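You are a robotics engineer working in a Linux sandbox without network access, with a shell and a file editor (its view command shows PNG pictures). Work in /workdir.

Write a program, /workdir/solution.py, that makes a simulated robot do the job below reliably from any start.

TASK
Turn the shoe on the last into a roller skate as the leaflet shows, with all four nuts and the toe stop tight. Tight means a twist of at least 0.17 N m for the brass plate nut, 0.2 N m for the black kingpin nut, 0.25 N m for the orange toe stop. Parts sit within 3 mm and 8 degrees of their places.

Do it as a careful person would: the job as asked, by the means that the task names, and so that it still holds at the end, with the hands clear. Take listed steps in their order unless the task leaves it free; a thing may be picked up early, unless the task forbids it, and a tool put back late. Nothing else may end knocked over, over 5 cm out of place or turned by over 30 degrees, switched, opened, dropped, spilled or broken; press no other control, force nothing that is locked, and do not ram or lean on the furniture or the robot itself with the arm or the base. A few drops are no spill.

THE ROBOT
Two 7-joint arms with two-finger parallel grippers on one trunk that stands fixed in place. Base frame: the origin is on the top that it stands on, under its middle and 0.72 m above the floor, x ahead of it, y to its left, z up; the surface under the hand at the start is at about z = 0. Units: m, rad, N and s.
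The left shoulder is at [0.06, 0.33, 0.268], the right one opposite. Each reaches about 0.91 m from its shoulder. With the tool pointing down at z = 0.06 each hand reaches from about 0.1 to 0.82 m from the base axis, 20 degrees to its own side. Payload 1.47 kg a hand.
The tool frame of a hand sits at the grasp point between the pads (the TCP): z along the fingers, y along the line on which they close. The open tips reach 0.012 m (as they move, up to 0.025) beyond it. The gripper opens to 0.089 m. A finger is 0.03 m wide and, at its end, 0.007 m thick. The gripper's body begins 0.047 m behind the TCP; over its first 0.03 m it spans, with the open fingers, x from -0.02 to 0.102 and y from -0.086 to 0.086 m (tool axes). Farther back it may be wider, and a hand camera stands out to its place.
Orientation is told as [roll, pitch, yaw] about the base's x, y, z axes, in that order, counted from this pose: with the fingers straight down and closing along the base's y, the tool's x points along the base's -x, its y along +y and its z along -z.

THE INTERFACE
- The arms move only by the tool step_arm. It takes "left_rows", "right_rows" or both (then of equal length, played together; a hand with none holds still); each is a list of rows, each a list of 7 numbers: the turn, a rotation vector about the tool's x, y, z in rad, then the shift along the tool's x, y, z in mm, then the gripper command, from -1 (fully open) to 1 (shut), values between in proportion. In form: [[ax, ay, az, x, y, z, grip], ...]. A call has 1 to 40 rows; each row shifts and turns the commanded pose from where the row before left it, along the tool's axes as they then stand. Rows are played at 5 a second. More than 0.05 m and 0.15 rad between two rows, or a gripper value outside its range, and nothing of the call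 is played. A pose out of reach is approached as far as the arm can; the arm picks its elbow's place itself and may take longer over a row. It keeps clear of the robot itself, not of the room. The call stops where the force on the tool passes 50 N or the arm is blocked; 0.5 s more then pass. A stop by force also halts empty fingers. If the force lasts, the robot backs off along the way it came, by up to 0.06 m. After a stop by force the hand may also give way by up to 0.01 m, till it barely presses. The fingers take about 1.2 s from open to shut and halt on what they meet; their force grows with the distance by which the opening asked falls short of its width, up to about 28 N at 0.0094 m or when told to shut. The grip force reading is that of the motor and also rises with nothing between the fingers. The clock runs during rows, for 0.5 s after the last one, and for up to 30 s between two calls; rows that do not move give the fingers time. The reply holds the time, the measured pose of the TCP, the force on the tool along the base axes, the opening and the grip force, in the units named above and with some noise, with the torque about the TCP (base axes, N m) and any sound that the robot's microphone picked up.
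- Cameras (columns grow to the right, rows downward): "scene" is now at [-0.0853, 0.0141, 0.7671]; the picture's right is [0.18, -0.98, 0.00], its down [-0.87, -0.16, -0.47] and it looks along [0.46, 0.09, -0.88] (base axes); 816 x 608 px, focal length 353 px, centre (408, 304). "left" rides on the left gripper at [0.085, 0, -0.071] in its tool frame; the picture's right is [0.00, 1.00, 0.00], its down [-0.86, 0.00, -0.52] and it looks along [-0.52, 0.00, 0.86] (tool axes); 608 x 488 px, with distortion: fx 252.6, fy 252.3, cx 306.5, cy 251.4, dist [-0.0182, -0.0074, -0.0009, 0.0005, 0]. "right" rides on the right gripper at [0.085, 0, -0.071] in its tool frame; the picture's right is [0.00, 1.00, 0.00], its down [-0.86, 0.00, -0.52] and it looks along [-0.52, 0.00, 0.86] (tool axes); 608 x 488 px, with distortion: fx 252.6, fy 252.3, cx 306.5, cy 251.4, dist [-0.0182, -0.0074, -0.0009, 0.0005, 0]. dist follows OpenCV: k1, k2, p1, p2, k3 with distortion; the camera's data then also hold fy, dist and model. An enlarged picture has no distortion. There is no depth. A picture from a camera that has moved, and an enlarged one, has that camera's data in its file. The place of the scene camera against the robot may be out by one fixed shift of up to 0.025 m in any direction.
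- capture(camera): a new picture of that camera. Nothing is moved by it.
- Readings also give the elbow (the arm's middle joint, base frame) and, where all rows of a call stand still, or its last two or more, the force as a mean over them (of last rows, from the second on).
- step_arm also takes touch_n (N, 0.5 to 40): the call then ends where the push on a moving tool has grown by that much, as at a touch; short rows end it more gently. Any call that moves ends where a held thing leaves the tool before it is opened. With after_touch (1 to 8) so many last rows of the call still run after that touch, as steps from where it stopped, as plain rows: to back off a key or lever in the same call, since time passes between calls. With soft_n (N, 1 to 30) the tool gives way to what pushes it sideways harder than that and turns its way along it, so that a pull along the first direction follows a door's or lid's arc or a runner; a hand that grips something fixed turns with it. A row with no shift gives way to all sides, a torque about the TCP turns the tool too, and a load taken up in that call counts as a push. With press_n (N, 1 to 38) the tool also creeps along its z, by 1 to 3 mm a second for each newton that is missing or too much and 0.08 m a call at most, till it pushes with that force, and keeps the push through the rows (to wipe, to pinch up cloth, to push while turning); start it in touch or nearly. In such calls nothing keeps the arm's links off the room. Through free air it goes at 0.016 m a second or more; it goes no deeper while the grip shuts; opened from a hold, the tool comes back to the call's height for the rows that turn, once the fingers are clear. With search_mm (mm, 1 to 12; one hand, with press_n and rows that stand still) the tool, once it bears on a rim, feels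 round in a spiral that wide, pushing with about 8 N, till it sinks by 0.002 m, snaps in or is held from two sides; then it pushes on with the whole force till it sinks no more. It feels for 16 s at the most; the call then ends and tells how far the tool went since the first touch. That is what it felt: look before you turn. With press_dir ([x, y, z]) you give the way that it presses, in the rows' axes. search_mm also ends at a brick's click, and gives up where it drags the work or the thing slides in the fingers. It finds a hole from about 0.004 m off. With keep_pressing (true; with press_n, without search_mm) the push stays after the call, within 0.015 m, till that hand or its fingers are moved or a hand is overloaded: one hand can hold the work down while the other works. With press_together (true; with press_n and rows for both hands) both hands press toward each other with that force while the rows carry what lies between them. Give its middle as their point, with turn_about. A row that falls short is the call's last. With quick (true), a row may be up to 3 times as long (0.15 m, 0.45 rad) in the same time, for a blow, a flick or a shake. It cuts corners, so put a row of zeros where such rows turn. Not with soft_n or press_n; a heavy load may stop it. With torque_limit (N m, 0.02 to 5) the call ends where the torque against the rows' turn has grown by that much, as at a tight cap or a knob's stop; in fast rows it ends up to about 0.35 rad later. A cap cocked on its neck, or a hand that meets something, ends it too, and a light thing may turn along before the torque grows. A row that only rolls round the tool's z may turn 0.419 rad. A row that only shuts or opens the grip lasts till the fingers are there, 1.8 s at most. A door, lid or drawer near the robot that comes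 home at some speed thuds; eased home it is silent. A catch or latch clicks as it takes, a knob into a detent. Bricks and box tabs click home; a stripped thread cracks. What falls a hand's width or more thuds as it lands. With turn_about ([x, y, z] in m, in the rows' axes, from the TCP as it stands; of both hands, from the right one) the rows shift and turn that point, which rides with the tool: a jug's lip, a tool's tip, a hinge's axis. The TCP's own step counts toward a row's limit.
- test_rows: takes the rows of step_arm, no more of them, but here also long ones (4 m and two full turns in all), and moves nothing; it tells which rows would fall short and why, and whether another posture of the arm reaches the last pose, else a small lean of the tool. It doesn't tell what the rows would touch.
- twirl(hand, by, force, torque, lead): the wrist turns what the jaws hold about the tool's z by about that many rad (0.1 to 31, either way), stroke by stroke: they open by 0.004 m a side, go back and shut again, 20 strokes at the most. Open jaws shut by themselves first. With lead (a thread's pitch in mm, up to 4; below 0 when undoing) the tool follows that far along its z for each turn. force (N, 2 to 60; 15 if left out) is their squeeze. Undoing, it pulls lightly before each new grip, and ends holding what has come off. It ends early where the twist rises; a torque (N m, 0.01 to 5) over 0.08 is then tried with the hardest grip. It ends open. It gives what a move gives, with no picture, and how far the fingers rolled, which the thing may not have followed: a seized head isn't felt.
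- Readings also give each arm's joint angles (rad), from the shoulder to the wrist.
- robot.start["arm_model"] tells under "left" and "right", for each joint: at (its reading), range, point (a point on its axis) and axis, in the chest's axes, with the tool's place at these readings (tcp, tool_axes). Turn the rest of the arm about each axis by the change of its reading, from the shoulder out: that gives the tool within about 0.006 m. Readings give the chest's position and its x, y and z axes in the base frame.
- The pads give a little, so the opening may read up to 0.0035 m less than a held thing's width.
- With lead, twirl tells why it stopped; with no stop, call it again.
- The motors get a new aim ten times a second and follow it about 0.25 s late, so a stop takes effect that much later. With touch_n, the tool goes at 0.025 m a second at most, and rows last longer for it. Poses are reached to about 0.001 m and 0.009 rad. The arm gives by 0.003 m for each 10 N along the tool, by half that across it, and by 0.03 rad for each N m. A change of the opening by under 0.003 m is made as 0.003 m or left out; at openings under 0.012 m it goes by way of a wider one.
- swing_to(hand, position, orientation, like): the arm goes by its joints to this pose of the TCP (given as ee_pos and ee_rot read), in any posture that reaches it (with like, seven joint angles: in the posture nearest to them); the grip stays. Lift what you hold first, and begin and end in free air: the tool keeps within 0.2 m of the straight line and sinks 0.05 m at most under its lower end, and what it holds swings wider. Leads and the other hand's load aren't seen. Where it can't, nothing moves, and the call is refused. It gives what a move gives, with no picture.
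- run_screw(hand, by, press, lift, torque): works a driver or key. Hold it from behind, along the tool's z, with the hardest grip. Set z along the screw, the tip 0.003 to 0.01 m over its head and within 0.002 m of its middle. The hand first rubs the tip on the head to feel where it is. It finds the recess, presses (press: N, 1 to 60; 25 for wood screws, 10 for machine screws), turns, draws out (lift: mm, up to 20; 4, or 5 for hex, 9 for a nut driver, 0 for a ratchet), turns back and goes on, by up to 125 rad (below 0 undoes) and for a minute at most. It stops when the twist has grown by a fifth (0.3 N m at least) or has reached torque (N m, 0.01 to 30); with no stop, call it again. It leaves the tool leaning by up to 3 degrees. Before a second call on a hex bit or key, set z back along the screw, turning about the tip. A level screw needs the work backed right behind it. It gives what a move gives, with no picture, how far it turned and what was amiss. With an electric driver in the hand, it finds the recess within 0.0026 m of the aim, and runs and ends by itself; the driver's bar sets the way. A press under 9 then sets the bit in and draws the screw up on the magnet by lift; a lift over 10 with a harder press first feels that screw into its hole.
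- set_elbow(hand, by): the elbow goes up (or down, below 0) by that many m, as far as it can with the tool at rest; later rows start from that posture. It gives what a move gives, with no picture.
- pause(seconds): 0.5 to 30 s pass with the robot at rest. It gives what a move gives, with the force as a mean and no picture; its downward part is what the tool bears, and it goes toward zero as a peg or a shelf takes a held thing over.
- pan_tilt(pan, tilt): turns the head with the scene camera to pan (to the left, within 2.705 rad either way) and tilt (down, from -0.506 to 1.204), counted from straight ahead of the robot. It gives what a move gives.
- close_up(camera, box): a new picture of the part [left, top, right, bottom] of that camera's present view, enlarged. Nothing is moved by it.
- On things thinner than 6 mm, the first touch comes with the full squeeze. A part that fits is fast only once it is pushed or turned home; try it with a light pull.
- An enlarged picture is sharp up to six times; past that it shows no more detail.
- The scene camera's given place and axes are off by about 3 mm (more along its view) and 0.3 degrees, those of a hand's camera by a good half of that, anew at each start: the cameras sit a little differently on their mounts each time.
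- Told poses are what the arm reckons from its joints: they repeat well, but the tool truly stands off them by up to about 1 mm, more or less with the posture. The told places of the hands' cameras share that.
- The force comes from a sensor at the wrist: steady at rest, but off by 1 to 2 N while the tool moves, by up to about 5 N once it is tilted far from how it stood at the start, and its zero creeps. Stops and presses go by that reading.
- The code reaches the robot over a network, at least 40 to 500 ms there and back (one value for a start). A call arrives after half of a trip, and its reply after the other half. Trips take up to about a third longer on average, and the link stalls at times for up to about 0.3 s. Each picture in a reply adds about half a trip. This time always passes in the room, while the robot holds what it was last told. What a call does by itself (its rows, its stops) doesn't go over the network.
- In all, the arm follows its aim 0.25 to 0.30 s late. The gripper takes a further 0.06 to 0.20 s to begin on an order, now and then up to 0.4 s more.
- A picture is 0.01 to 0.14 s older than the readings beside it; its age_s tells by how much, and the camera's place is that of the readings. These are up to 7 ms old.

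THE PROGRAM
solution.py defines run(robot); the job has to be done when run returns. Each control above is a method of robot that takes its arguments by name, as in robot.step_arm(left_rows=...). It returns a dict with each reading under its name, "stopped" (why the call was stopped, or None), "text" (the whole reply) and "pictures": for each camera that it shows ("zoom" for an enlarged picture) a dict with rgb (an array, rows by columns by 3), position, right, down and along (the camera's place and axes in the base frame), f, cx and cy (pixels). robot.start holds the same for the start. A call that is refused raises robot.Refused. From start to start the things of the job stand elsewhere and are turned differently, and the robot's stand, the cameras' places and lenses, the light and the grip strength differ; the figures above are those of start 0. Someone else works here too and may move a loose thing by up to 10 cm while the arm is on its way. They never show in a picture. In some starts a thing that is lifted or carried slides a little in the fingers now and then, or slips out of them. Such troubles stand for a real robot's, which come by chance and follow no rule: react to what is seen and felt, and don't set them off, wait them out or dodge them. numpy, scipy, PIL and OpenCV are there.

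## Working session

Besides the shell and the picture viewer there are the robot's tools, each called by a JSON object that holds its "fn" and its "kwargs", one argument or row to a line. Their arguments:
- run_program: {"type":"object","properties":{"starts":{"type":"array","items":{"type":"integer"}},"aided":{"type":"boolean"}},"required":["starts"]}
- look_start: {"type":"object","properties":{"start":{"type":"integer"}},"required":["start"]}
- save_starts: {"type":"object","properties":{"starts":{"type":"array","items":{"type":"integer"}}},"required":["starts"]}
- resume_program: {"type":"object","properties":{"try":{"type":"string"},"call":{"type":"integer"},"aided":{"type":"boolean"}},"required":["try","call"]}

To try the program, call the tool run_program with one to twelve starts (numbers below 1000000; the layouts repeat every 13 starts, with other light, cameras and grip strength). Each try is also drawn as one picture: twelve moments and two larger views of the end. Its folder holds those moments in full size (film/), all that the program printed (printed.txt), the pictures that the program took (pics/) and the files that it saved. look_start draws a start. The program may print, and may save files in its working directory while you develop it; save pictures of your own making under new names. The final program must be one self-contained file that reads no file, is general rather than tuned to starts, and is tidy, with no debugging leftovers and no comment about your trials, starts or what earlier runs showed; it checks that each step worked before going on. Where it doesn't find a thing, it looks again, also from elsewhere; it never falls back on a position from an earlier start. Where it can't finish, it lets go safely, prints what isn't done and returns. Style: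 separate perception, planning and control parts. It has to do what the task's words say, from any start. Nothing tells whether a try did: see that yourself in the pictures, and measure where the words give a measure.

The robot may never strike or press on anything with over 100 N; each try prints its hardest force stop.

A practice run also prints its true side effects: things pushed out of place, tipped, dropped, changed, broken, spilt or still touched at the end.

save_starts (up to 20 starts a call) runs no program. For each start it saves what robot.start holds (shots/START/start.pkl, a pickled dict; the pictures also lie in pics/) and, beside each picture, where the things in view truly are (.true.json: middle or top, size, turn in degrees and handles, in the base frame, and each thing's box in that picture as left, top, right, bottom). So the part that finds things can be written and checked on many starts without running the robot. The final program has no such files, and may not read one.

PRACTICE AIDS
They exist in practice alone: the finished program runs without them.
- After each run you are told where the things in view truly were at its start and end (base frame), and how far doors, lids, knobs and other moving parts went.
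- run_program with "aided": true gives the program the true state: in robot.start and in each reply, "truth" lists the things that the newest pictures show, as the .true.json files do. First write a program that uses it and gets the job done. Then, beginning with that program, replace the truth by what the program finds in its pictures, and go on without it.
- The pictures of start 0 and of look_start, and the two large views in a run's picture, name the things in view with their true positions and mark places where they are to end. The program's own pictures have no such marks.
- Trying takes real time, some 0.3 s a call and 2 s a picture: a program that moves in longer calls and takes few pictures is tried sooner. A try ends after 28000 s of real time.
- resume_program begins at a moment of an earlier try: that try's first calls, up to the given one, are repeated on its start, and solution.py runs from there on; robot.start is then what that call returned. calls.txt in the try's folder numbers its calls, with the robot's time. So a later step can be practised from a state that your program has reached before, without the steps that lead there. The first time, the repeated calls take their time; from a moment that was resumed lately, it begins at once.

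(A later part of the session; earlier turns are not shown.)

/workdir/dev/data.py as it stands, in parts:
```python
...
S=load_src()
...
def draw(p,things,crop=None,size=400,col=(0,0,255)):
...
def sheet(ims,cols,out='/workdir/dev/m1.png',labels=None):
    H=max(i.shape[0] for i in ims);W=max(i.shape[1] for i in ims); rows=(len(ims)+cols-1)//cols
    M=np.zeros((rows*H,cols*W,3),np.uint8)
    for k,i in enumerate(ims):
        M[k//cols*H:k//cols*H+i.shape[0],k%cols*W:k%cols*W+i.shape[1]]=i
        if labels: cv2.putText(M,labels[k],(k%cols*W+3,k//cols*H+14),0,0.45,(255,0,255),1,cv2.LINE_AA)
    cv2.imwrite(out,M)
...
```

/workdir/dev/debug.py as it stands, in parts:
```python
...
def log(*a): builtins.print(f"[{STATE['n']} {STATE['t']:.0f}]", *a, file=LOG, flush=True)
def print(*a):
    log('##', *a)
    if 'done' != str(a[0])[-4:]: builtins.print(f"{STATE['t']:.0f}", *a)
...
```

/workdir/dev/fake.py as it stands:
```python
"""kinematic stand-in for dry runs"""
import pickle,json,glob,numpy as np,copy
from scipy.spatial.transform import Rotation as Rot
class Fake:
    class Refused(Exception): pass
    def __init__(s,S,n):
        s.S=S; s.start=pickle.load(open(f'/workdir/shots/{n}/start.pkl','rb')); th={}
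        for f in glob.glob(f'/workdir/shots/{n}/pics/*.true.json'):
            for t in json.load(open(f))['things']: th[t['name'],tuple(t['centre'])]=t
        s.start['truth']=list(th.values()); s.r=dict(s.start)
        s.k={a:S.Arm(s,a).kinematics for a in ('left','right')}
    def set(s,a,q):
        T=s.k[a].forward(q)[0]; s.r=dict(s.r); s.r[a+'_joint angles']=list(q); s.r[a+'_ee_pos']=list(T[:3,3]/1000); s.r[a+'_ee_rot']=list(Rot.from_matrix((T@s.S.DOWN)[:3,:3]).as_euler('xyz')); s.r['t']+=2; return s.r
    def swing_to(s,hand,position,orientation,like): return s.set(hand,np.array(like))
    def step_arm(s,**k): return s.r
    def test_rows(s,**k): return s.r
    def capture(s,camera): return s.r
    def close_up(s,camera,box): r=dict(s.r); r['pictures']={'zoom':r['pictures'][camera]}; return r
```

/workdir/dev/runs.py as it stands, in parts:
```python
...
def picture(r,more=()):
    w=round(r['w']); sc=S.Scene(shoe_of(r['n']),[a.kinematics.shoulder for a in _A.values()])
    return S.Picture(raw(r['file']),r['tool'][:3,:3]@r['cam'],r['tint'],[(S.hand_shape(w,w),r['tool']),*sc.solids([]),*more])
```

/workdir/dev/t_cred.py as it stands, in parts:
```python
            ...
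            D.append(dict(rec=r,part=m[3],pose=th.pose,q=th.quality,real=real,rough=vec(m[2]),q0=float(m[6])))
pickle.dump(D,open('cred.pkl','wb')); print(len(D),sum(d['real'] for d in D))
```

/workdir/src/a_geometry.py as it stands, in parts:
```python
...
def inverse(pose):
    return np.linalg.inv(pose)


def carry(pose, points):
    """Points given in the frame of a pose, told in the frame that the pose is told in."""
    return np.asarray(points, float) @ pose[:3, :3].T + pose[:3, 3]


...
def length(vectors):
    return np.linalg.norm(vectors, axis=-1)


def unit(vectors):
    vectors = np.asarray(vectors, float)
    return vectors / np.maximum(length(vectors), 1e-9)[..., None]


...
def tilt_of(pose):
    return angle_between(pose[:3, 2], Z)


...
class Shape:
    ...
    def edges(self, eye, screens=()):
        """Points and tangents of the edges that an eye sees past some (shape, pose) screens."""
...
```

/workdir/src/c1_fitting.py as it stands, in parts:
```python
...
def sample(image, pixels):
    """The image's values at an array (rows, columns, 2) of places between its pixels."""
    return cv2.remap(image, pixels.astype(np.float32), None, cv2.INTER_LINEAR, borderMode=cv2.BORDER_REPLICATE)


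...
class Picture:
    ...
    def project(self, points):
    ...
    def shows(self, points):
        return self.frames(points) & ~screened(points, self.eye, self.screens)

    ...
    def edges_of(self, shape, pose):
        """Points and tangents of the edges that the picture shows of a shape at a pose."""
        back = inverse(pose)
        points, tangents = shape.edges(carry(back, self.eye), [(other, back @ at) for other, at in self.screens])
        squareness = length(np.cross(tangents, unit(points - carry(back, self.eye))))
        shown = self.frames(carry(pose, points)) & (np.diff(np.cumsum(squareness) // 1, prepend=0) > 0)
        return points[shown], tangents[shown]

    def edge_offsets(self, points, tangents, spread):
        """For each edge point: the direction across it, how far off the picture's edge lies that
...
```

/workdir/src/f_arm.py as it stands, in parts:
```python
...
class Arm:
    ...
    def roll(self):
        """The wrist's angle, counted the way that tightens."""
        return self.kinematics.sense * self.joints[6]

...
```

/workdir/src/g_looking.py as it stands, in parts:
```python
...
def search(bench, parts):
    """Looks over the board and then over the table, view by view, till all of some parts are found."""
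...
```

```bash
cd /workdir/dev; cat > t_cred2.py <<'EOF'
from runs import *
import scipy.linalg
D=pickle.load(open('cred.pkl','rb')); PART={p.name:p for p in (*S.RINGS,*S.LARGE)}
def outline_share(part,pose,p,thr):
    pts=S.carry(pose,part.shape.skin); uv=p.project(pts); c=uv.mean(0); px=p.focal[0]/S.length(pose[:3,3]-p.eye)
    a=np.radians(np.arange(0,360,10)); d=np.c_[np.cos(a),np.sin(a)]
    hull=cv2.convexHull(uv.astype(np.float32))[:,0]; e=np.roll(hull,-1,0)-hull; nrm=S.unit(e[:,::-1]*(1,-1)); off=((hull-c)*nrm).sum(1)
    rad=np.where(d@nrm.T>1e-3,off/np.maximum(d@nrm.T,1e-3),np.inf).min(1)
    col=lambda mm: np.log(S.sample(p.rgb,(c+d*(rad+mm*px)[:,None])[None])[0]+25)
    diff=S.length(col(-1.3)-col(2.0))
    return np.mean(np.clip(diff/thr,0,1)**2)
rows=[]
for d in D:
    part=PART[d['part']]; p=picture(d['rec']); T=d['pose']
    pts,tan=p.edges_of(part.shape,T); allp,_=part.shape.edges(S.carry(S.inverse(T),p.eye))
    if len(pts)<5: rows.append((d['real'],d['q'],0,0,0,S.tilt_of(T))); continue
    P=S.carry(T,pts); t=tan@T[:3,:3].T
    ac,off,sure=p.edge_offsets(P,t,0.35); n=S.unit(p.project(P+t)-p.project(P))
    bal=scipy.linalg.eigh((n*sure[:,None]).T@n,n.T@n+1e-6*np.eye(2),eigvals_only=True)
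    vis=p.shows(S.carry(T,allp)).mean()
    rows.append((d['real'],d['q'],bal[0]/max(sure.mean(),1e-6),vis,outline_share(part,T,p,0.25),S.tilt_of(T)))
A=np.array(rows,float); np.save('cred.npy',A)
np.set_printoptions(precision=2)
for name in PART:
    for real in (1,0):
        m=np.array([d['part']==name for d in D])&(A[:,0]==real)&(A[:,1]>0.36)
        if m.sum(): print(name[:8],'real' if real else 'phan',m.sum(),*[f"{k}{np.percentile(A[m,i],[0,10,50] if real else [50,90,100])}" for i,k in ((1,'q'),(2,'bal'),(3,'vis'),(4,'out'))], 'tilted',(A[m,5]>10).sum())
EOF
python3 t_cred2.py
```

```text
brass nu real 49 q[0.43 0.67 0.83] bal[0.93 0.94 0.97] vis[1. 1. 1.] out[0.95 1.   1.  ] tilted 7
brass nu phan 42 q[0.46 0.61 0.67] bal[0.34 0.73 0.99] vis[1. 1. 1.] out[0.52 0.84 0.88] tilted 42
red cush real 40 q[0.5  0.67 0.75] bal[0.81 0.95 0.98] vis[0.91 1.   1.  ] out[0.89 1.   1.  ] tilted 8
white cu real 40 q[0.49 0.66 0.85] bal[0.93 0.95 0.98] vis[1. 1. 1.] out[0.65 0.77 0.9 ] tilted 3
white cu phan 20 q[0.47 0.54 0.57] bal[0.7  0.86 0.89] vis[1. 1. 1.] out[0.71 0.92 1.  ] tilted 18
retainer real 35 q[0.64 0.7  0.75] bal[0.91 0.92 0.95] vis[1. 1. 1.] out[0.63 0.85 0.95] tilted 0
retainer phan 43 q[0.58 0.68 0.75] bal[0.81 0.94 0.98] vis[1. 1. 1.] out[0.85 0.94 1.  ] tilted 38
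black nu real 31 q[0.6  0.67 0.75] bal[0.83 0.9  0.96] vis[0.92 1.   1.  ] out[0.89 0.95 1.  ] tilted 2
black nu phan 93 q[0.45 0.62 1.06] bal[0.61 0.98 1.  ] vis[1. 1. 1.] out[0.67 0.85 1.  ] tilted 91
green sp real 13 q[0.7  0.72 0.76] bal[0.92 0.93 0.97] vis[1. 1. 1.] out[1. 1. 1.] tilted 2
green sp phan 1 q[0.74 0.74 0.74] bal[0.98 0.98 0.98] vis[1. 1. 1.] out[1. 1. 1.] tilted 1
```

```bash
cd /workdir/dev; cat > t_cred3.py <<'EOF'
from runs import *
D=pickle.load(open('cred.pkl','rb')); A=np.load('cred.npy'); PART={p.name:p for p in (*S.RINGS,*S.LARGE)}
q=A[:,1]*A[:,2]*(0.15+0.85*A[:,4])*A[:,3]
np.set_printoptions(precision=2)
print('real',np.sort(q[A[:,0]==1])[:14]); ph=q[A[:,0]==0]; print('phan >.3,.36,.45',[(ph>t).sum() for t in (.3,.36,.45)],len(ph))
idx=[i for i in np.argsort(-q) if A[i,0]==0][:42:2]+[i for i in np.argsort(q) if A[i,0]==1][:7]
sheet([draw(picture(D[i]['rec']),[(PART[D[i]['part']].shape,D[i]['pose'])],2.2,200) for i in idx],7,'v1.png',[f"{D[i]['rec']['n']} {D[i]['part'][:5]} {q[i]:.2f} {'R' if A[i,0] else ''}" for i in idx])
EOF
python3 t_cred3.py
```

```text
real [0.37 0.4  0.41 0.43 0.44 0.45 0.46 0.47 0.48 0.49 0.54 0.56 0.57 0.58]
phan >.3,.36,.45 [np.int64(56), np.int64(36), np.int64(17)] 225
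```

View /workdir/dev/v1.png

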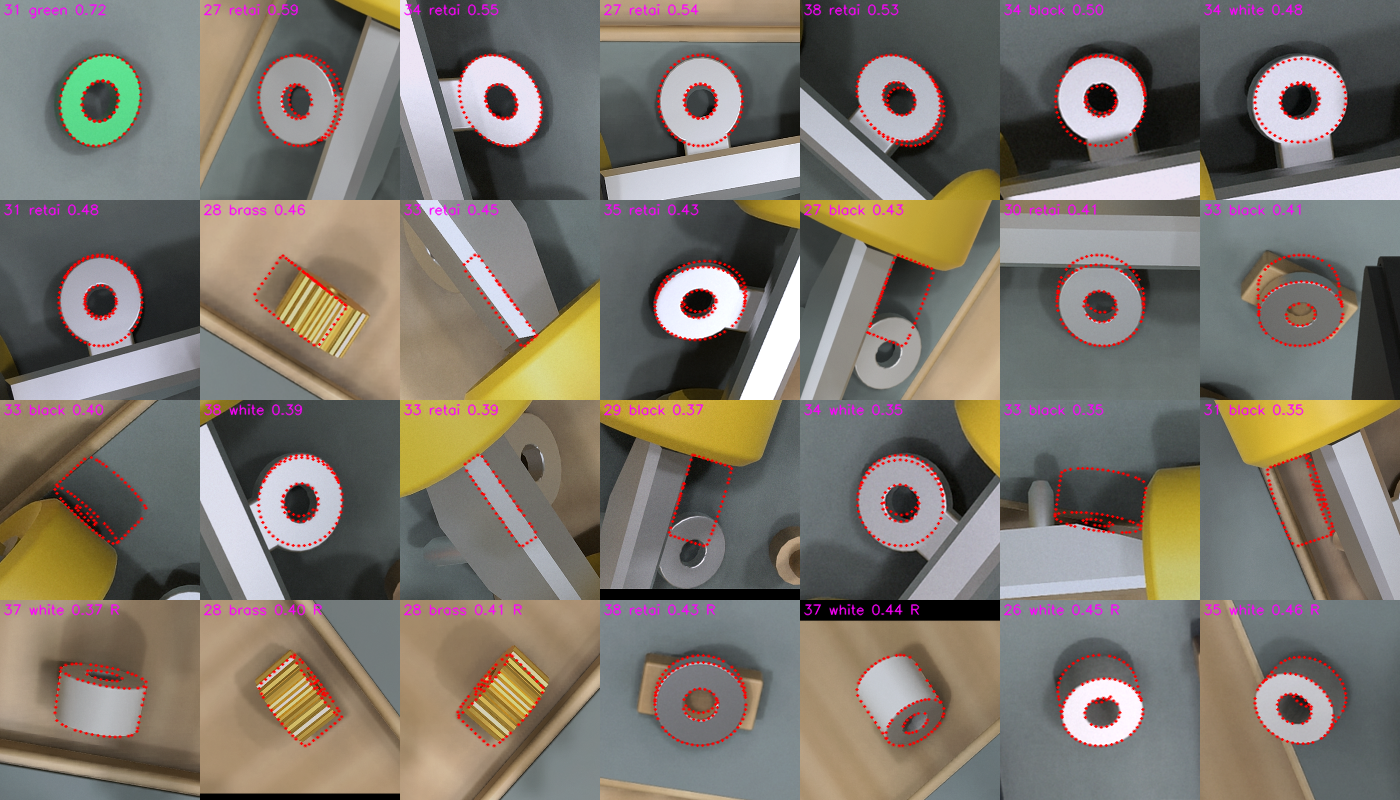

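```bash
cd /workdir/runs; n=$(grep -n 'left the fingers' 015_start37/log.txt | head -1 | cut -d: -f1); sed -n "$((n-7)),$((n+112))p" 015_start37/log.txt | grep -v 'capture\|close_up\|None\|REFUSED' | sed -E 's/stops so far.*//' | cut -c1-200 | awk 'NR<12 || /truck|##|pre6|tou/' | head -50; grep -h 'find_in_hand' 015_start*/log.txt | sed -E 's/.*find_in_hand ([a-z ]+) was.*change \[([^]]*)\] \[([^]]*)\] q ([0-9.]+) ?(ERR \[([^]]*)\])?.*/\1|\2|\3|\4|\6/' | awk -F'|' '{split($2,a," "); split($3,b," "); split($5,e," "); m=0; for(i in a) if(a[i]*a[i]>m) m=a[i]*a[i]; r=0; for(i in b) if(b[i]*b[i]>r) r=b[i]*b[i]; ee=e[1]*e[1]+e[2]*e[2]; if(m>3||r>9||ee>1.7) print}'
```

```text
[659 1094] best_grasp L truck c 13.3 at [ 204.3 -194.1   60.1] tilt 0 lean 24 held [-14.   -0.   22.2] op 26 cpu 0.1
[661 1096]   . step_ l 3  [ 204.2 -194.4  105.6] [-0.  0.  2.] F [-0.6 -0.2  0.6] Tz -0.02 w 25.9 j7 -1.8  
[662 1098]   . step_ l 4 tou7 [ 204.3 -194.4   74.6] [-0.  0.  2.] F [-0.2 -0.5  0.5] Tz -0.02 w 25.9 j7 -1.8  
[663 1100]   . step_ l 5 tou4 [ 204.5 -193.7   59.6] [-0.  0.  2.] F [-0.5 -0.5  0.7] Tz -0.02 w 25.9 j7 -1.8  
[664 1101]   . step_ l 1  [ 204.3 -194.5   60.5] [-0.  0.  2.] F [-0.5 -1.8  1.1] Tz -0.05 w 15.8 j7 -1.8  
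[665 1102]   . step_ l 2 tou15 [ 204.3 -194.7   74.9] [-0.  0.  2.] F [-0.4  0.  -1.7] Tz -0.02 w 15.1 j7 -1.8  
[666 1104]   . step_ l 3  [ 204.5 -194.   121.4] [-0.  0.  2.] F [-0.5 -0.8  0.3] Tz -0.02 w 0.0 j7 -1.81 STOP 3 (left hand): the held thing left the tool; the commanded pose is now the  
[666 1104] ## truck at the toe: the truck left the fingers
[667 1105]   . step_ l 3  [ 204.8 -194.1  181.5] [-0.  0.  2.] F [-0.5 -0.5 -0.1] Tz -0.02 w 0.0 j7 -1.8  
[675 1109]   . swing l 0  [363.3 -72.  320.4] [-0.  0. 80.] F [-0.4 -0.7  0.2] Tz -0.02 w 0.0 j7 -0.83  
[676 1110]   . swing l 0  [362.5 -72.4 279.1] [ 0. -0. 80.] F [-0.2 -0.5  0.5] Tz -0.03 w 0.0 j7 -0.83  
[692 1126] identify 1 at [ 215.2 -195.8   20. ] x1 -> truck [ 218.8 -197.7   38. ] tilt 6 hd 92 q 0.70 ERR [0.7 0.3 0.5] true tilt 7 yaw -88.0 cpu 0.4
[696 1130] identify 1 at [ 218.8 -197.7   38. ] x1 -> truck [ 218.6 -198.    38. ] tilt 5 hd 92 q 0.66 ERR [ 0.4 -0.   0.4] true tilt 7 yaw -88.0 cpu 0.3
[696 1130] best_grasp L truck c 1.1 at [ 204.6 -200.2   60. ] tilt 5 lean 0 held [-14.   -0.   22.2] op 26 cpu 0.1
[701 1140] identify 1 at [ 218.6 -198.    38. ] x1 -> truck [ 219.  -198.3   37.9] tilt 5 hd 92 q 0.67 ERR [ 0.8 -0.3  0.4] true tilt 7 yaw -88.0 cpu 0.3
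[701 1140] ## truck at the toe: the truck has been moved
[707 1149] identify 1 at [ 219.  -198.3   37.9] x1 -> truck [ 218.5 -197.9   37.9] tilt 4 hd 92 q 0.65 ERR [0.4 0.1 0.3] true tilt 7 yaw -88.0 cpu 0.3
[707 1149] best_grasp L truck c 1.1 at [ 204.6 -200.    60. ] tilt 4 lean 0 held [-14.   -0.   22.2] op 26 cpu 0.1
[714 1159] identify 1 at [ 218.5 -197.9   37.9] x1 -> truck [ 218.6 -198.1   37.9] tilt 5 hd 92 q 0.67 ERR [ 0.4 -0.1  0.4] true tilt 7 yaw -88.0 cpu 0.3
[714 1159] best_grasp L truck c 0.5 at [ 204.6 -200.5   60. ] tilt 5 lean 0 held [-14.   -0.   22.2] op 26 cpu 0.1
[719 1163] best_grasp L truck c 0.9 at [ 204.6 -200.5   60. ] tilt 5 lean 0 held [14.  -0.  22.2] op 26 cpu 0.0
[724 1169] best_grasp L truck c 2.0 at [ 232.6 -199.6   60. ] tilt 5 lean 0 held [-14.    0.   22.2] op 26 cpu 0.0
[726 1170] identify 1 at [ 218.6 -198.1   37.9] x2 -> truck [ 218.6 -198.1   38. ] tilt 6 hd 92 q 0.67 ERR [ 0.5 -0.1  0.4] true tilt 7 yaw -88.0 cpu 0.5
[726 1170] best_grasp L truck c 2.0 at [ 232.7 -199.8   60. ] tilt 6 lean 0 held [-14.    0.   22.2] op 26 cpu 0.0
[729 1174]   . step_ l 4 tou7 [ 232.6 -201.6   74.9] [  -6.   -0. -178.] F [-0.8 -0.6  1. ] Tz -0.03 w 25.9 j7 1.33  
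[730 1176]   . step_ l 6 tou4 [ 232.3 -199.3   59.1] [  -6.   -0. -178.] F [-0.8 -0.7  0.9] Tz -0.03 w 25.9 j7 1.33  
[732 1179]   . step_ l 2 tou15 [ 232.9 -199.3   74.2] [  -6.   -0. -178.] F [-0.6 -0.7 -1.5] Tz -0.03 w 14.4 j7 1.33  
[736 1186] find_in_hand truck was [-13.5   0.   21.2] now [-14.8   0.   20.8] change [0.  1.3 0.4] [0.  0.9 0.1] q 0.67 ERR [ 0.7 -0.4  0.3] true tilt 1 yaw 90.0 cpu 0.3
[737 1188]   . step_ l 3 tou7 [254.1  68.  246.2] [-1. -0.  0.] F [-0.5 -0.3 -1.6] Tz -0.03 w 14.0 j7 -2.21  
[738 1192]   . step_ l 15 tou4 [253.9  67.1 212.8] [-1. -0.  0.] F [-0.8 -0.5 -1.2] Tz -0.02 w 14.0 j7 -2.21 STOP 14 (left hand): touch; the  
[739 1209]   . step_ l 5 pre6 [253.   67.6 212.1] [-2. -2. -2.] F [1.3 0.7 3.1] Tz 0.01 w 14.0 j7 -2.23  the left tool went since the first touch: [-0.0012, 0.0007, -0.0008] 
[740 1210]   . step_ l 3 tou4 [253.1  67.9 212.2] [-2. -1. -2.] F [ 0.7  0.1 -0.4] Tz 0.03 w 14.0 j7 -2.24 STOP 2 (left hand): touch; the c 
[741 1216]   . step_ l 5 pre6 [253.2  68.4 212.2] [-2. -1. -0.] F [-1.1 -1.2 -0.7] Tz -0.05 w 14.0 j7 -2.22 STOP 5 (left hand): it sank and bears again, or is held from two sides; the comm the left to
[742 1217]   . step_ l 3 tou4 [253.5  68.3 212.2] [-2. -1. -0.] F [-0.8 -0.3 -1.2] Tz -0.02 w 14.0 j7 -2.22 STOP 2 (left hand): touch; the c 
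[743 1234]   . step_ l 5 pre6 [252.6  67.6 211.8] [-2. -3. -1.] F [-4.4 -1.3  5.3] Tz -0.03 w 14.0 j7 -2.21  the left tool went since the first touch: [-0.0014, 0.0, -0.0005] 
[743 1234] lower truck at the toe off [-1.4 -0.1  5.5] cpu 0.1
[746 1236] find_on_pin truck at the toe [0.5 0.3 1.7] [ 0.1  0.7 -1.3] q 0.76 ERR [ 1.  -0.1  0.2] true tilt 0 yaw 89.0 cpu 0.8
[746 1236] ## truck at the toe: done
plate|-0.  0.  0.|0.  0.5 0. |0.74|-0.5 -1.3  0.3
brass nut|-0.4  0.  -0.5|-0.1  0.4  0. |0.77|-1.  -1.1  0.1
plate|-0.3  0.  -0.1| 0.   0.3 -0.1|0.75|-0.3 -1.6  0.1
red cushion| 0.4  0.  -0.4|-0.1  1.1  0. |0.66| 0.2 -1.5 -0.6
truck| 0.  -0.5  0.1| 0.1 -1.9 -0.3|0.65|1.4 0.3 0.7
brass nut|0.3 0.  0.1|-0.   0.2  0. |0.64|1.1 1.  0.2
plate| 0.2  0.  -0.5|-0.1 -0.  -0. |0.72| 0.7 -1.3 -0. 
red cushion| 0.9  0.  -0.3| 0.   1.1 -0. |0.70| 0.4 -1.3 -0.1
truck|-0.   0.7 -4.3|-1.4 -1.  -0. |0.64| 0.  -0.5  0.4
white cushion| 1.7  0.  -1.7| 0.  -0.9  0. |0.75|-0.3  1.5 -1.7
toe stop|1.3 0.  1. | 0.1  1.  -0. |0.53| 0.1  2.2 -1.9
white cushion|1.5 0.  1. | 0.  -0.3  0. |0.81|-0.   1.9 -1.1
```

```bash
cd /workdir/runs; sed -n 340,400p 015_start38/log.txt | grep -v 'capture\|close_up\|None\|REFUSED' | sed -E 's/stops so far.*//' | cut -c1-230 | head -42
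```

```text
[261 459] find_on_pin red cushion at the toe [0.2 0.2 0.7] [ 0.3  0.7 -0. ] q 1.01 ERR [ 0.2  0.8 -0.3] true tilt 0 yaw 150.0 cpu 0.9
[261 459] ## red cushion at the toe: done
[262 464]   . swing l 0  [232.  575.6 320. ] [   0.   -0. -125.] F [ 0.3  0.1 -0.2] Tz 0.01 w 29.6 j7 0.01 
[263 466]   . swing r 0  [ 236.1 -239.6  176.8] [  0.  -0. -60.] F [0.2 0.6 0. ] Tz -0.02 w 46.0 j7 -1.61 
[265 466] identify 4 at [ 231.  -195.7   20. ] x1 -> white cushion [ 229.5 -196.5   19.6] tilt 15 hd 60 q 0.48 ERR [  32.5 -519.5    2.6] true tilt 0 yaw -170.0 cpu 0.5
[267 466] identify 1 at [ 219.9 -211.3   37.9] x1 -> truck [ 219.2 -211.5   37.9] tilt 24 hd 55 q 0.71 ERR [-0.2  0.3  0.9] true tilt 23 yaw -125.0 cpu 0.5
[267 466] best_grasp R truck c 2.2 at [ 235.8 -212.1   58.2] tilt 24 lean 0 held [14.   0.  22.2] op 26 cpu 0.1
[268 471]   . step_ r 1  [ 236.1 -238.9  176.8] [  0.  -0. -60.] F [0.  0.4 0.3] Tz -0.01 w 26.1 j7 -1.61 
[269 473]   . swing r 0  [ 259.6 -178.9  150.4] [-24.   0. -35.] F [-0.6  1.1  0.1] Tz 0.03 w 26.1 j7 -1.76 
[270 473] identify 1 at [ 219.2 -211.5   37.9] x2 -> truck [ 219.3 -211.6   37.9] tilt 24 hd 55 q 0.70 ERR [-0.1  0.2  0.8] true tilt 23 yaw -125.0 cpu 0.8
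[270 473] best_grasp R truck c 2.0 at [ 235.9 -212.2   58.1] tilt 24 lean 0 held [14.   0.  22.2] op 26 cpu 0.1
[272 476]   . step_ r 3  [ 246.8 -197.5   99.4] [-24.   0. -35.] F [-0.8  0.7  0.2] Tz 0.04 w 26.1 j7 -1.75 
[273 478]   . step_ r 4 tou7 [ 239.2 -207.6   71.6] [-24.   0. -35.] F [-0.7  0.9 -0.1] Tz 0.05 w 26.1 j7 -1.75 
[274 479]   . step_ r 5 tou4 [ 235.8 -212.1   58.1] [-24.   0. -35.] F [-0.5  0.9  0.2] Tz 0.04 w 26.1 j7 -1.75 
[275 481]   . step_ r 1  [ 235.6 -212.2   58. ] [-24.   0. -35.] F [-0.6  0.7  0.2] Tz 0.04 w 14.4 j7 -1.75 
[276 482]   . step_ r 2 tou15 [ 235.3 -212.5   73. ] [-24.   0. -35.] F [-0.8  0.6 -2.1] Tz 0.04 w 14.4 j7 -1.75 
[277 483]   . step_ r 3  [ 236.  -212.4  118.9] [-24.   0. -35.] F [-0.7  0.9 -2.3] Tz 0.05 w 14.4 j7 -1.77 
[278 485]   . swing r 0  [ 276.2 -185.7  319.8] [ -0.  -0. -45.] F [ 0.1  0.6 -1.8] Tz -0.02 w 14.4 j7 -1.76 
[279 487]   . swing r 0  [280.8 -47.2 275.1] [-0.  0. -1.] F [ 0.1  0.7 -2.1] Tz -0.02 w 14.4 j7 -2.24 
[280 487] find_in_hand truck was [13.8  0.  22. ] now [13.4  0.  22. ] change [-0.  -0.4 -0. ] [-0.4  0.4 -0.3] q 0.67 ERR [ 0.4 -0.1  0.1] true tilt 1 yaw -91.0 cpu 0.3
[281 490]   . step_ r 3 tou7 [280.1 -46.2 247.3] [ 0.  0. -0.] F [ 0.1  0.6 -1.8] Tz -0.01 w 14.4 j7 -2.25 
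[282 492]   . step_ r 15 tou4 [280.8 -46.4 241. ] [ 0.  0. -0.] F [ 0.   0.7 -1.9] Tz -0.03 w 14.4 j7 -2.25 STOP 5 (right hand): touch; the 
[283 512]   . step_ r 5 pre6 [281.8 -48.3 209. ] [1. 1. 0.] F [-2.2  3.5  4.1] Tz -0.01 w 14.4 j7 -2.27  the right tool went since the first touch: [0.0009, -0.0013, -0.0001]
[283 512] lower truck at the heel off [ 1.3 -1.6  1.6] cpu 0.1
[284 513]   . step_ r 1  [281.9 -48.1 208.9] [1. 1. 0.] F [0.  0.5 0.3] Tz -0.02 w 19.9 j7 -2.27 
[285 515]   . step_ r 3  [282.6 -50.  256.5] [ 0.  1. -0.] F [0.  0.5 0.4] Tz -0.02 w 19.9 j7 -2.26 
[286 515] find_on_pin truck at the heel [-0.1 -0.9  1.8] [0.  0.6 0.4] q 0.72 ERR [-0.2  0.3  0.2] true tilt 0 yaw -90.0 cpu 1.0
[286 515] ## truck at the heel: done
[287 517]   . step_ r 1  [282.7 -50.2 266. ] [0. 1. 0.] F [0.3 0.4 0.4] Tz -0.02 w 19.9 j7 -2.26 
[288 519]   . swing r 0  [ 445.7 -402.6  165.7] [  0.   0. -20.] F [0.  0.7 0.2] Tz 0.0 w 19.9 j7 -2.97 
[290 519] identify 1 at [ 415.1 -391.    26.9] x1 -> truck [ 415.5 -390.8   27. ] tilt 26 hd -90 q 0.69 ERR [ 0.5  0.7 -0.3] true tilt 25 yaw 90.0 cpu 0.5
[290 519] best_grasp R truck c 2.5 at [ 401.5 -400.7   46.8] tilt 26 lean 0 held [14.   0.  22.2] op 26 cpu 0.1
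[291 522]   . step_ r 1  [ 446.  -402.4  166.4] [  0.   0. -20.] F [0.1 0.9 0.3] Tz -0.01 w 26.1 j7 -2.98 
[292 526]   . swing r 0  [ 401.4 -444.8  137. ] [-26.   0. 180.] F [1.2 0.1 0.6] Tz 0.07 w 26.1 j7 -0.8 
[293 526] identify 1 at [ 415.5 -390.8   27. ] x2 -> truck [ 415.2 -390.7   26.9] tilt 26 hd -90 q 0.66 ERR [ 0.2  0.8 -0.3] true tilt 25 yaw 90.0 cpu 0.8
[293 526] best_grasp R truck c 2.3 at [ 429.2 -400.6   46.7] tilt 26 lean 0 held [-14.   -0.   22.2] op 26 cpu 0.1
[294 528]   . swing r 0  [ 429.6 -444.4  136.5] [-26.  -0. 180.] F [1.3 0.  0.7] Tz 0.05 w 26.1 j7 -0.78 
[295 528] identify 1 at [ 415.2 -390.7   26.9] x2 -> truck [ 415.1 -390.8   27. ] tilt 26 hd -90 q 0.65 ERR [ 0.1  0.7 -0.2] true tilt 25 yaw 90.0 cpu 0.8
[295 528] best_grasp R truck c 2.3 at [ 429.1 -400.7   46.8] tilt 26 lean 0 held [-14.   -0.   22.2] op 26 cpu 0.1
[297 530]   . step_ r 3  [ 428.8 -420.3   87.6] [-26.   0. 180.] F [1.3 0.  0.7] Tz 0.07 w 26.1 j7 -0.82 
[298 532]   . step_ r 4 tou7 [ 428.9 -406.8   60.1] [-26.   0. 180.] F [ 0.8 -0.4  0.8] Tz 0.05 w 26.1 j7 -0.84 
[299 534]   . step_ r 5 tou4 [ 429.4 -400.    46.5] [-26.   0. 180.] F [0.7 0.3 0.9] Tz 0.03 w 26.1 j7 -0.85 
```

```bash
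cd /workdir/runs; for s in 38 28 31 37; do echo == $s; python3 - <<EOF
import re,numpy as np
for l in open('015_start$s/log.txt'):
    m=re.search(r' F \[([^\]]*)\]',l)
    if m and np.linalg.norm([float(x) for x in m[1].split()])>6.5: print(l[:215].rstrip())
EOF
grep 'measure_plate' 015_start$s/log.txt; done | cut -c1-215 | head -60; grep -h 'find_on_pin' 015_start*/log.txt | grep -v 'q 0\.[0-4]' | sed -E 's/.*find_on_pin ([a-z]+)[a-z ]* \[([^]]*)\].*/\1 \2/' | awk '{n[$1]++; s[$1]+=$4; q[$1]+=$4*$4} END{for(k in n) print k, n[k], s[k]/n[k], sqrt(q[k]/n[k]-(s[k]/n[k])^2)}';  grep -h ' lower ' 015_start*/log.txt | sed -E 's/.*lower ([a-z]+)[a-z ]* \[([^]]*)\].*/\1 \2/' | awk '{v[$1]=v[$1]" "$4} END{for(k in v) print k, v[k]}'
```

```text
== 38
[113 161]   . step_ l 13 tor0.1 [265.6  13.5 188.2] [ -0.   0. -20.] F [-7.1 -1.   2.6] Tz 0.01 w 19.9 j7 -2.46
[183 307]   . step_ l 12 tor0.1 [266.6  55.4 187.4] [-0.  0. -3.] F [-5.6 -2.7  3.1] Tz 0.03 w 20.7 j7 -2.27
[308 567]   . step_ r 5 pre6 [283.1 115.3 207.6] [ -2.  -1. 176.] F [2.  6.2 2.5] Tz 0.0 w 14.4 j7 1.15  the right tool went since the first touch: [0.0007, -0.0026, -0.0002]
[89 122] measure_plate [ 0.8 -0.1  0. ] -0.22 cpu 0.4
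[152 246] measure_plate [ 0.9 -0.6  0. ] -0.23 cpu 0.4
[214 373] measure_plate [ 1.5 -0.6  0. ] -0.31 cpu 0.3
== 28
[112 155] measure_plate [-0.4 -0.6  0. ] 0.10 cpu 0.4
[175 277] measure_plate [-0.4 -0.9  0. ] 0.08 cpu 0.3
== 31
[122 185]   . step_ l 13 tor0.1 [266.1  13.5 187.1] [  0.   0. -24.] F [-6.5  0.2  1.6] Tz 0.01 w 20.9 j7 -2.44
[498 912]   . step_ l 13 tor0.1 [267.9 -24.1 222.1] [ -0.   0. -28.] F [-6.   2.5  2. ] Tz 0.03 w 24.0 j7 -2.54
[95 135] measure_plate [ 0.9 -0.5  0. ] 0.00 cpu 0.4
[157 262] measure_plate [-0.2 -0.9  0. ] -0.12 cpu 0.4
[219 393] measure_plate [-0.1 -1.2  0. ] -0.16 cpu 0.4
== 37
[139 221]   . step_ l 13 tor0.1 [265.8 -36.1 186. ] [ -0.   0. -29.] F [-6.4 -1.8  1. ] Tz 0.01 w 20.2 j7 -2.59
[181 303]   . step_ l 1  [267.1   5.8 188.4] [  0.  -0. -75.] F [-6.4 -2.   1.2] Tz -0.02 w 20.2 j7 2.82
[182 306]   . step_ l 14 tor0.1 [266.6   5.5 187.6] [ -0.  -0. -25.] F [-6.2 -2.3  1.2] Tz 0.0 w 20.2 j7 -2.45
[186 316]   . step_ l 13 tor0.1 [266.4   5.7 187. ] [ -0.   0. -26.] F [-6.6 -1.2  1. ] Tz 0.0 w 20.9 j7 -2.46
[198 345]   . step_ l 13 tor0.1 [266.6   5.7 186.3] [ -0.   0. -25.] F [-7.6  0.   2.6] Tz 0.01 w 20.2 j7 -2.48
[202 355]   . step_ l 13 tor0.1 [266.7   6.  185.7] [ -1.   0. -25.] F [-6.7 -2.3  1.2] Tz 0.0 w 20.2 j7 -2.49
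[206 365]   . step_ l 13 tor0.1 [266.7   5.9 185.2] [ -0.   0. -24.] F [-7.3  0.6  2.5] Tz 0.01 w 20.2 j7 -2.48
[548 862]   . swing r 0  [284.8 251.1 266.2] [-3.  2.  0.] F [-0.9  1.4 12.7] Tz -0.03 w 36.0 j7 -1.91 stopped (left hand): the arm was blocked (arm near the other arm); the commanded pose is n the left upper arm le
[743 1234]   . step_ l 5 pre6 [252.6  67.6 211.8] [-2. -3. -1.] F [-4.4 -1.3  5.3] Tz -0.03 w 14.0 j7 -2.21  the left tool went since the first touch: [-0.0014, 0.0, -0.0005] stops so far: 1
[944 1559]   . step_ l 14 tor0.1 [268.2  42.7 222.9] [ -0.   0. -22.] F [-6.5 -0.6  2.2] Tz -0.02 w 23.8 j7 -2.22  stops so far: 1
[948 1568]   . step_ l 12 tor0.1 [267.9  43.1 222.9] [ -0.   0. -23.] F [-5.9 -0.6  2.9] Tz -0.01 w 24.5 j7 -2.24  stops so far: 1
[960 1597]   . step_ l 12 tor0.1 [268.2  42.9 222.4] [ -0.  -0. -23.] F [-5.9  0.8  4.9] Tz -0.02 w 24.1 j7 -2.25  stops so far: 1
[968 1616]   . step_ l 12 tor0.1 [268.1  43.1 222.2] [ -0.   0. -23.] F [-6.8  0.3  4.9] Tz -0.05 w 24.8 j7 -2.27  stops so far: 1
[93 116] measure_plate [ 0.8 -0.6  0. ] 0.20 cpu 0.4
[158 256] measure_plate [ 0.5 -0.8  0. ] 0.27 cpu 0.4
[221 388] measure_plate [ 0.7 -1.3  0. ] 0.24 cpu 0.4
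red 12 0.533333 0.396513
white 8 0.1125 0.365505
plate 10 -0.16 0.2498
retainer 6 0.0833333 0.33375
truck 12 2.29167 2.18688
black 4 0.575 0.389711
toe 1 0.9 0
green 2 -0.4 1
brass 26 0.138462 0.489958
red  -0.5 0.3 0.7 0.4 0.6 0. 0.6 0.7 -0.4 0.9 0.5 0.3
white  0.7 0.1 0.4 0.9 0.8 -0.9 -0.2 -0. -9.8
plate  0.4 0.1 -0.3 0.1 0.3 -0.2 -0.4 -0. 0.2 0.
retainer  -0.1 0.3 -0.5 -0.3 0.4 -0.4
truck  1.7 1.7 1.6 1.6 1.7 2.1 2. 2.2 5.5 1.6 0.9
black  -2.7 1.8 2.2 2.3 2.1
toe  -0.5 2.1
green  -0.4 0.1
brass  -0.6 0.1 0.3 -0. -2.8 -3. -2.6 -2.6 -3.1 -2.7 0.2 0.3 0.1 -0.2 0.5 0. 0.2 -0.8 0. -0.1 0.1 0.1
```

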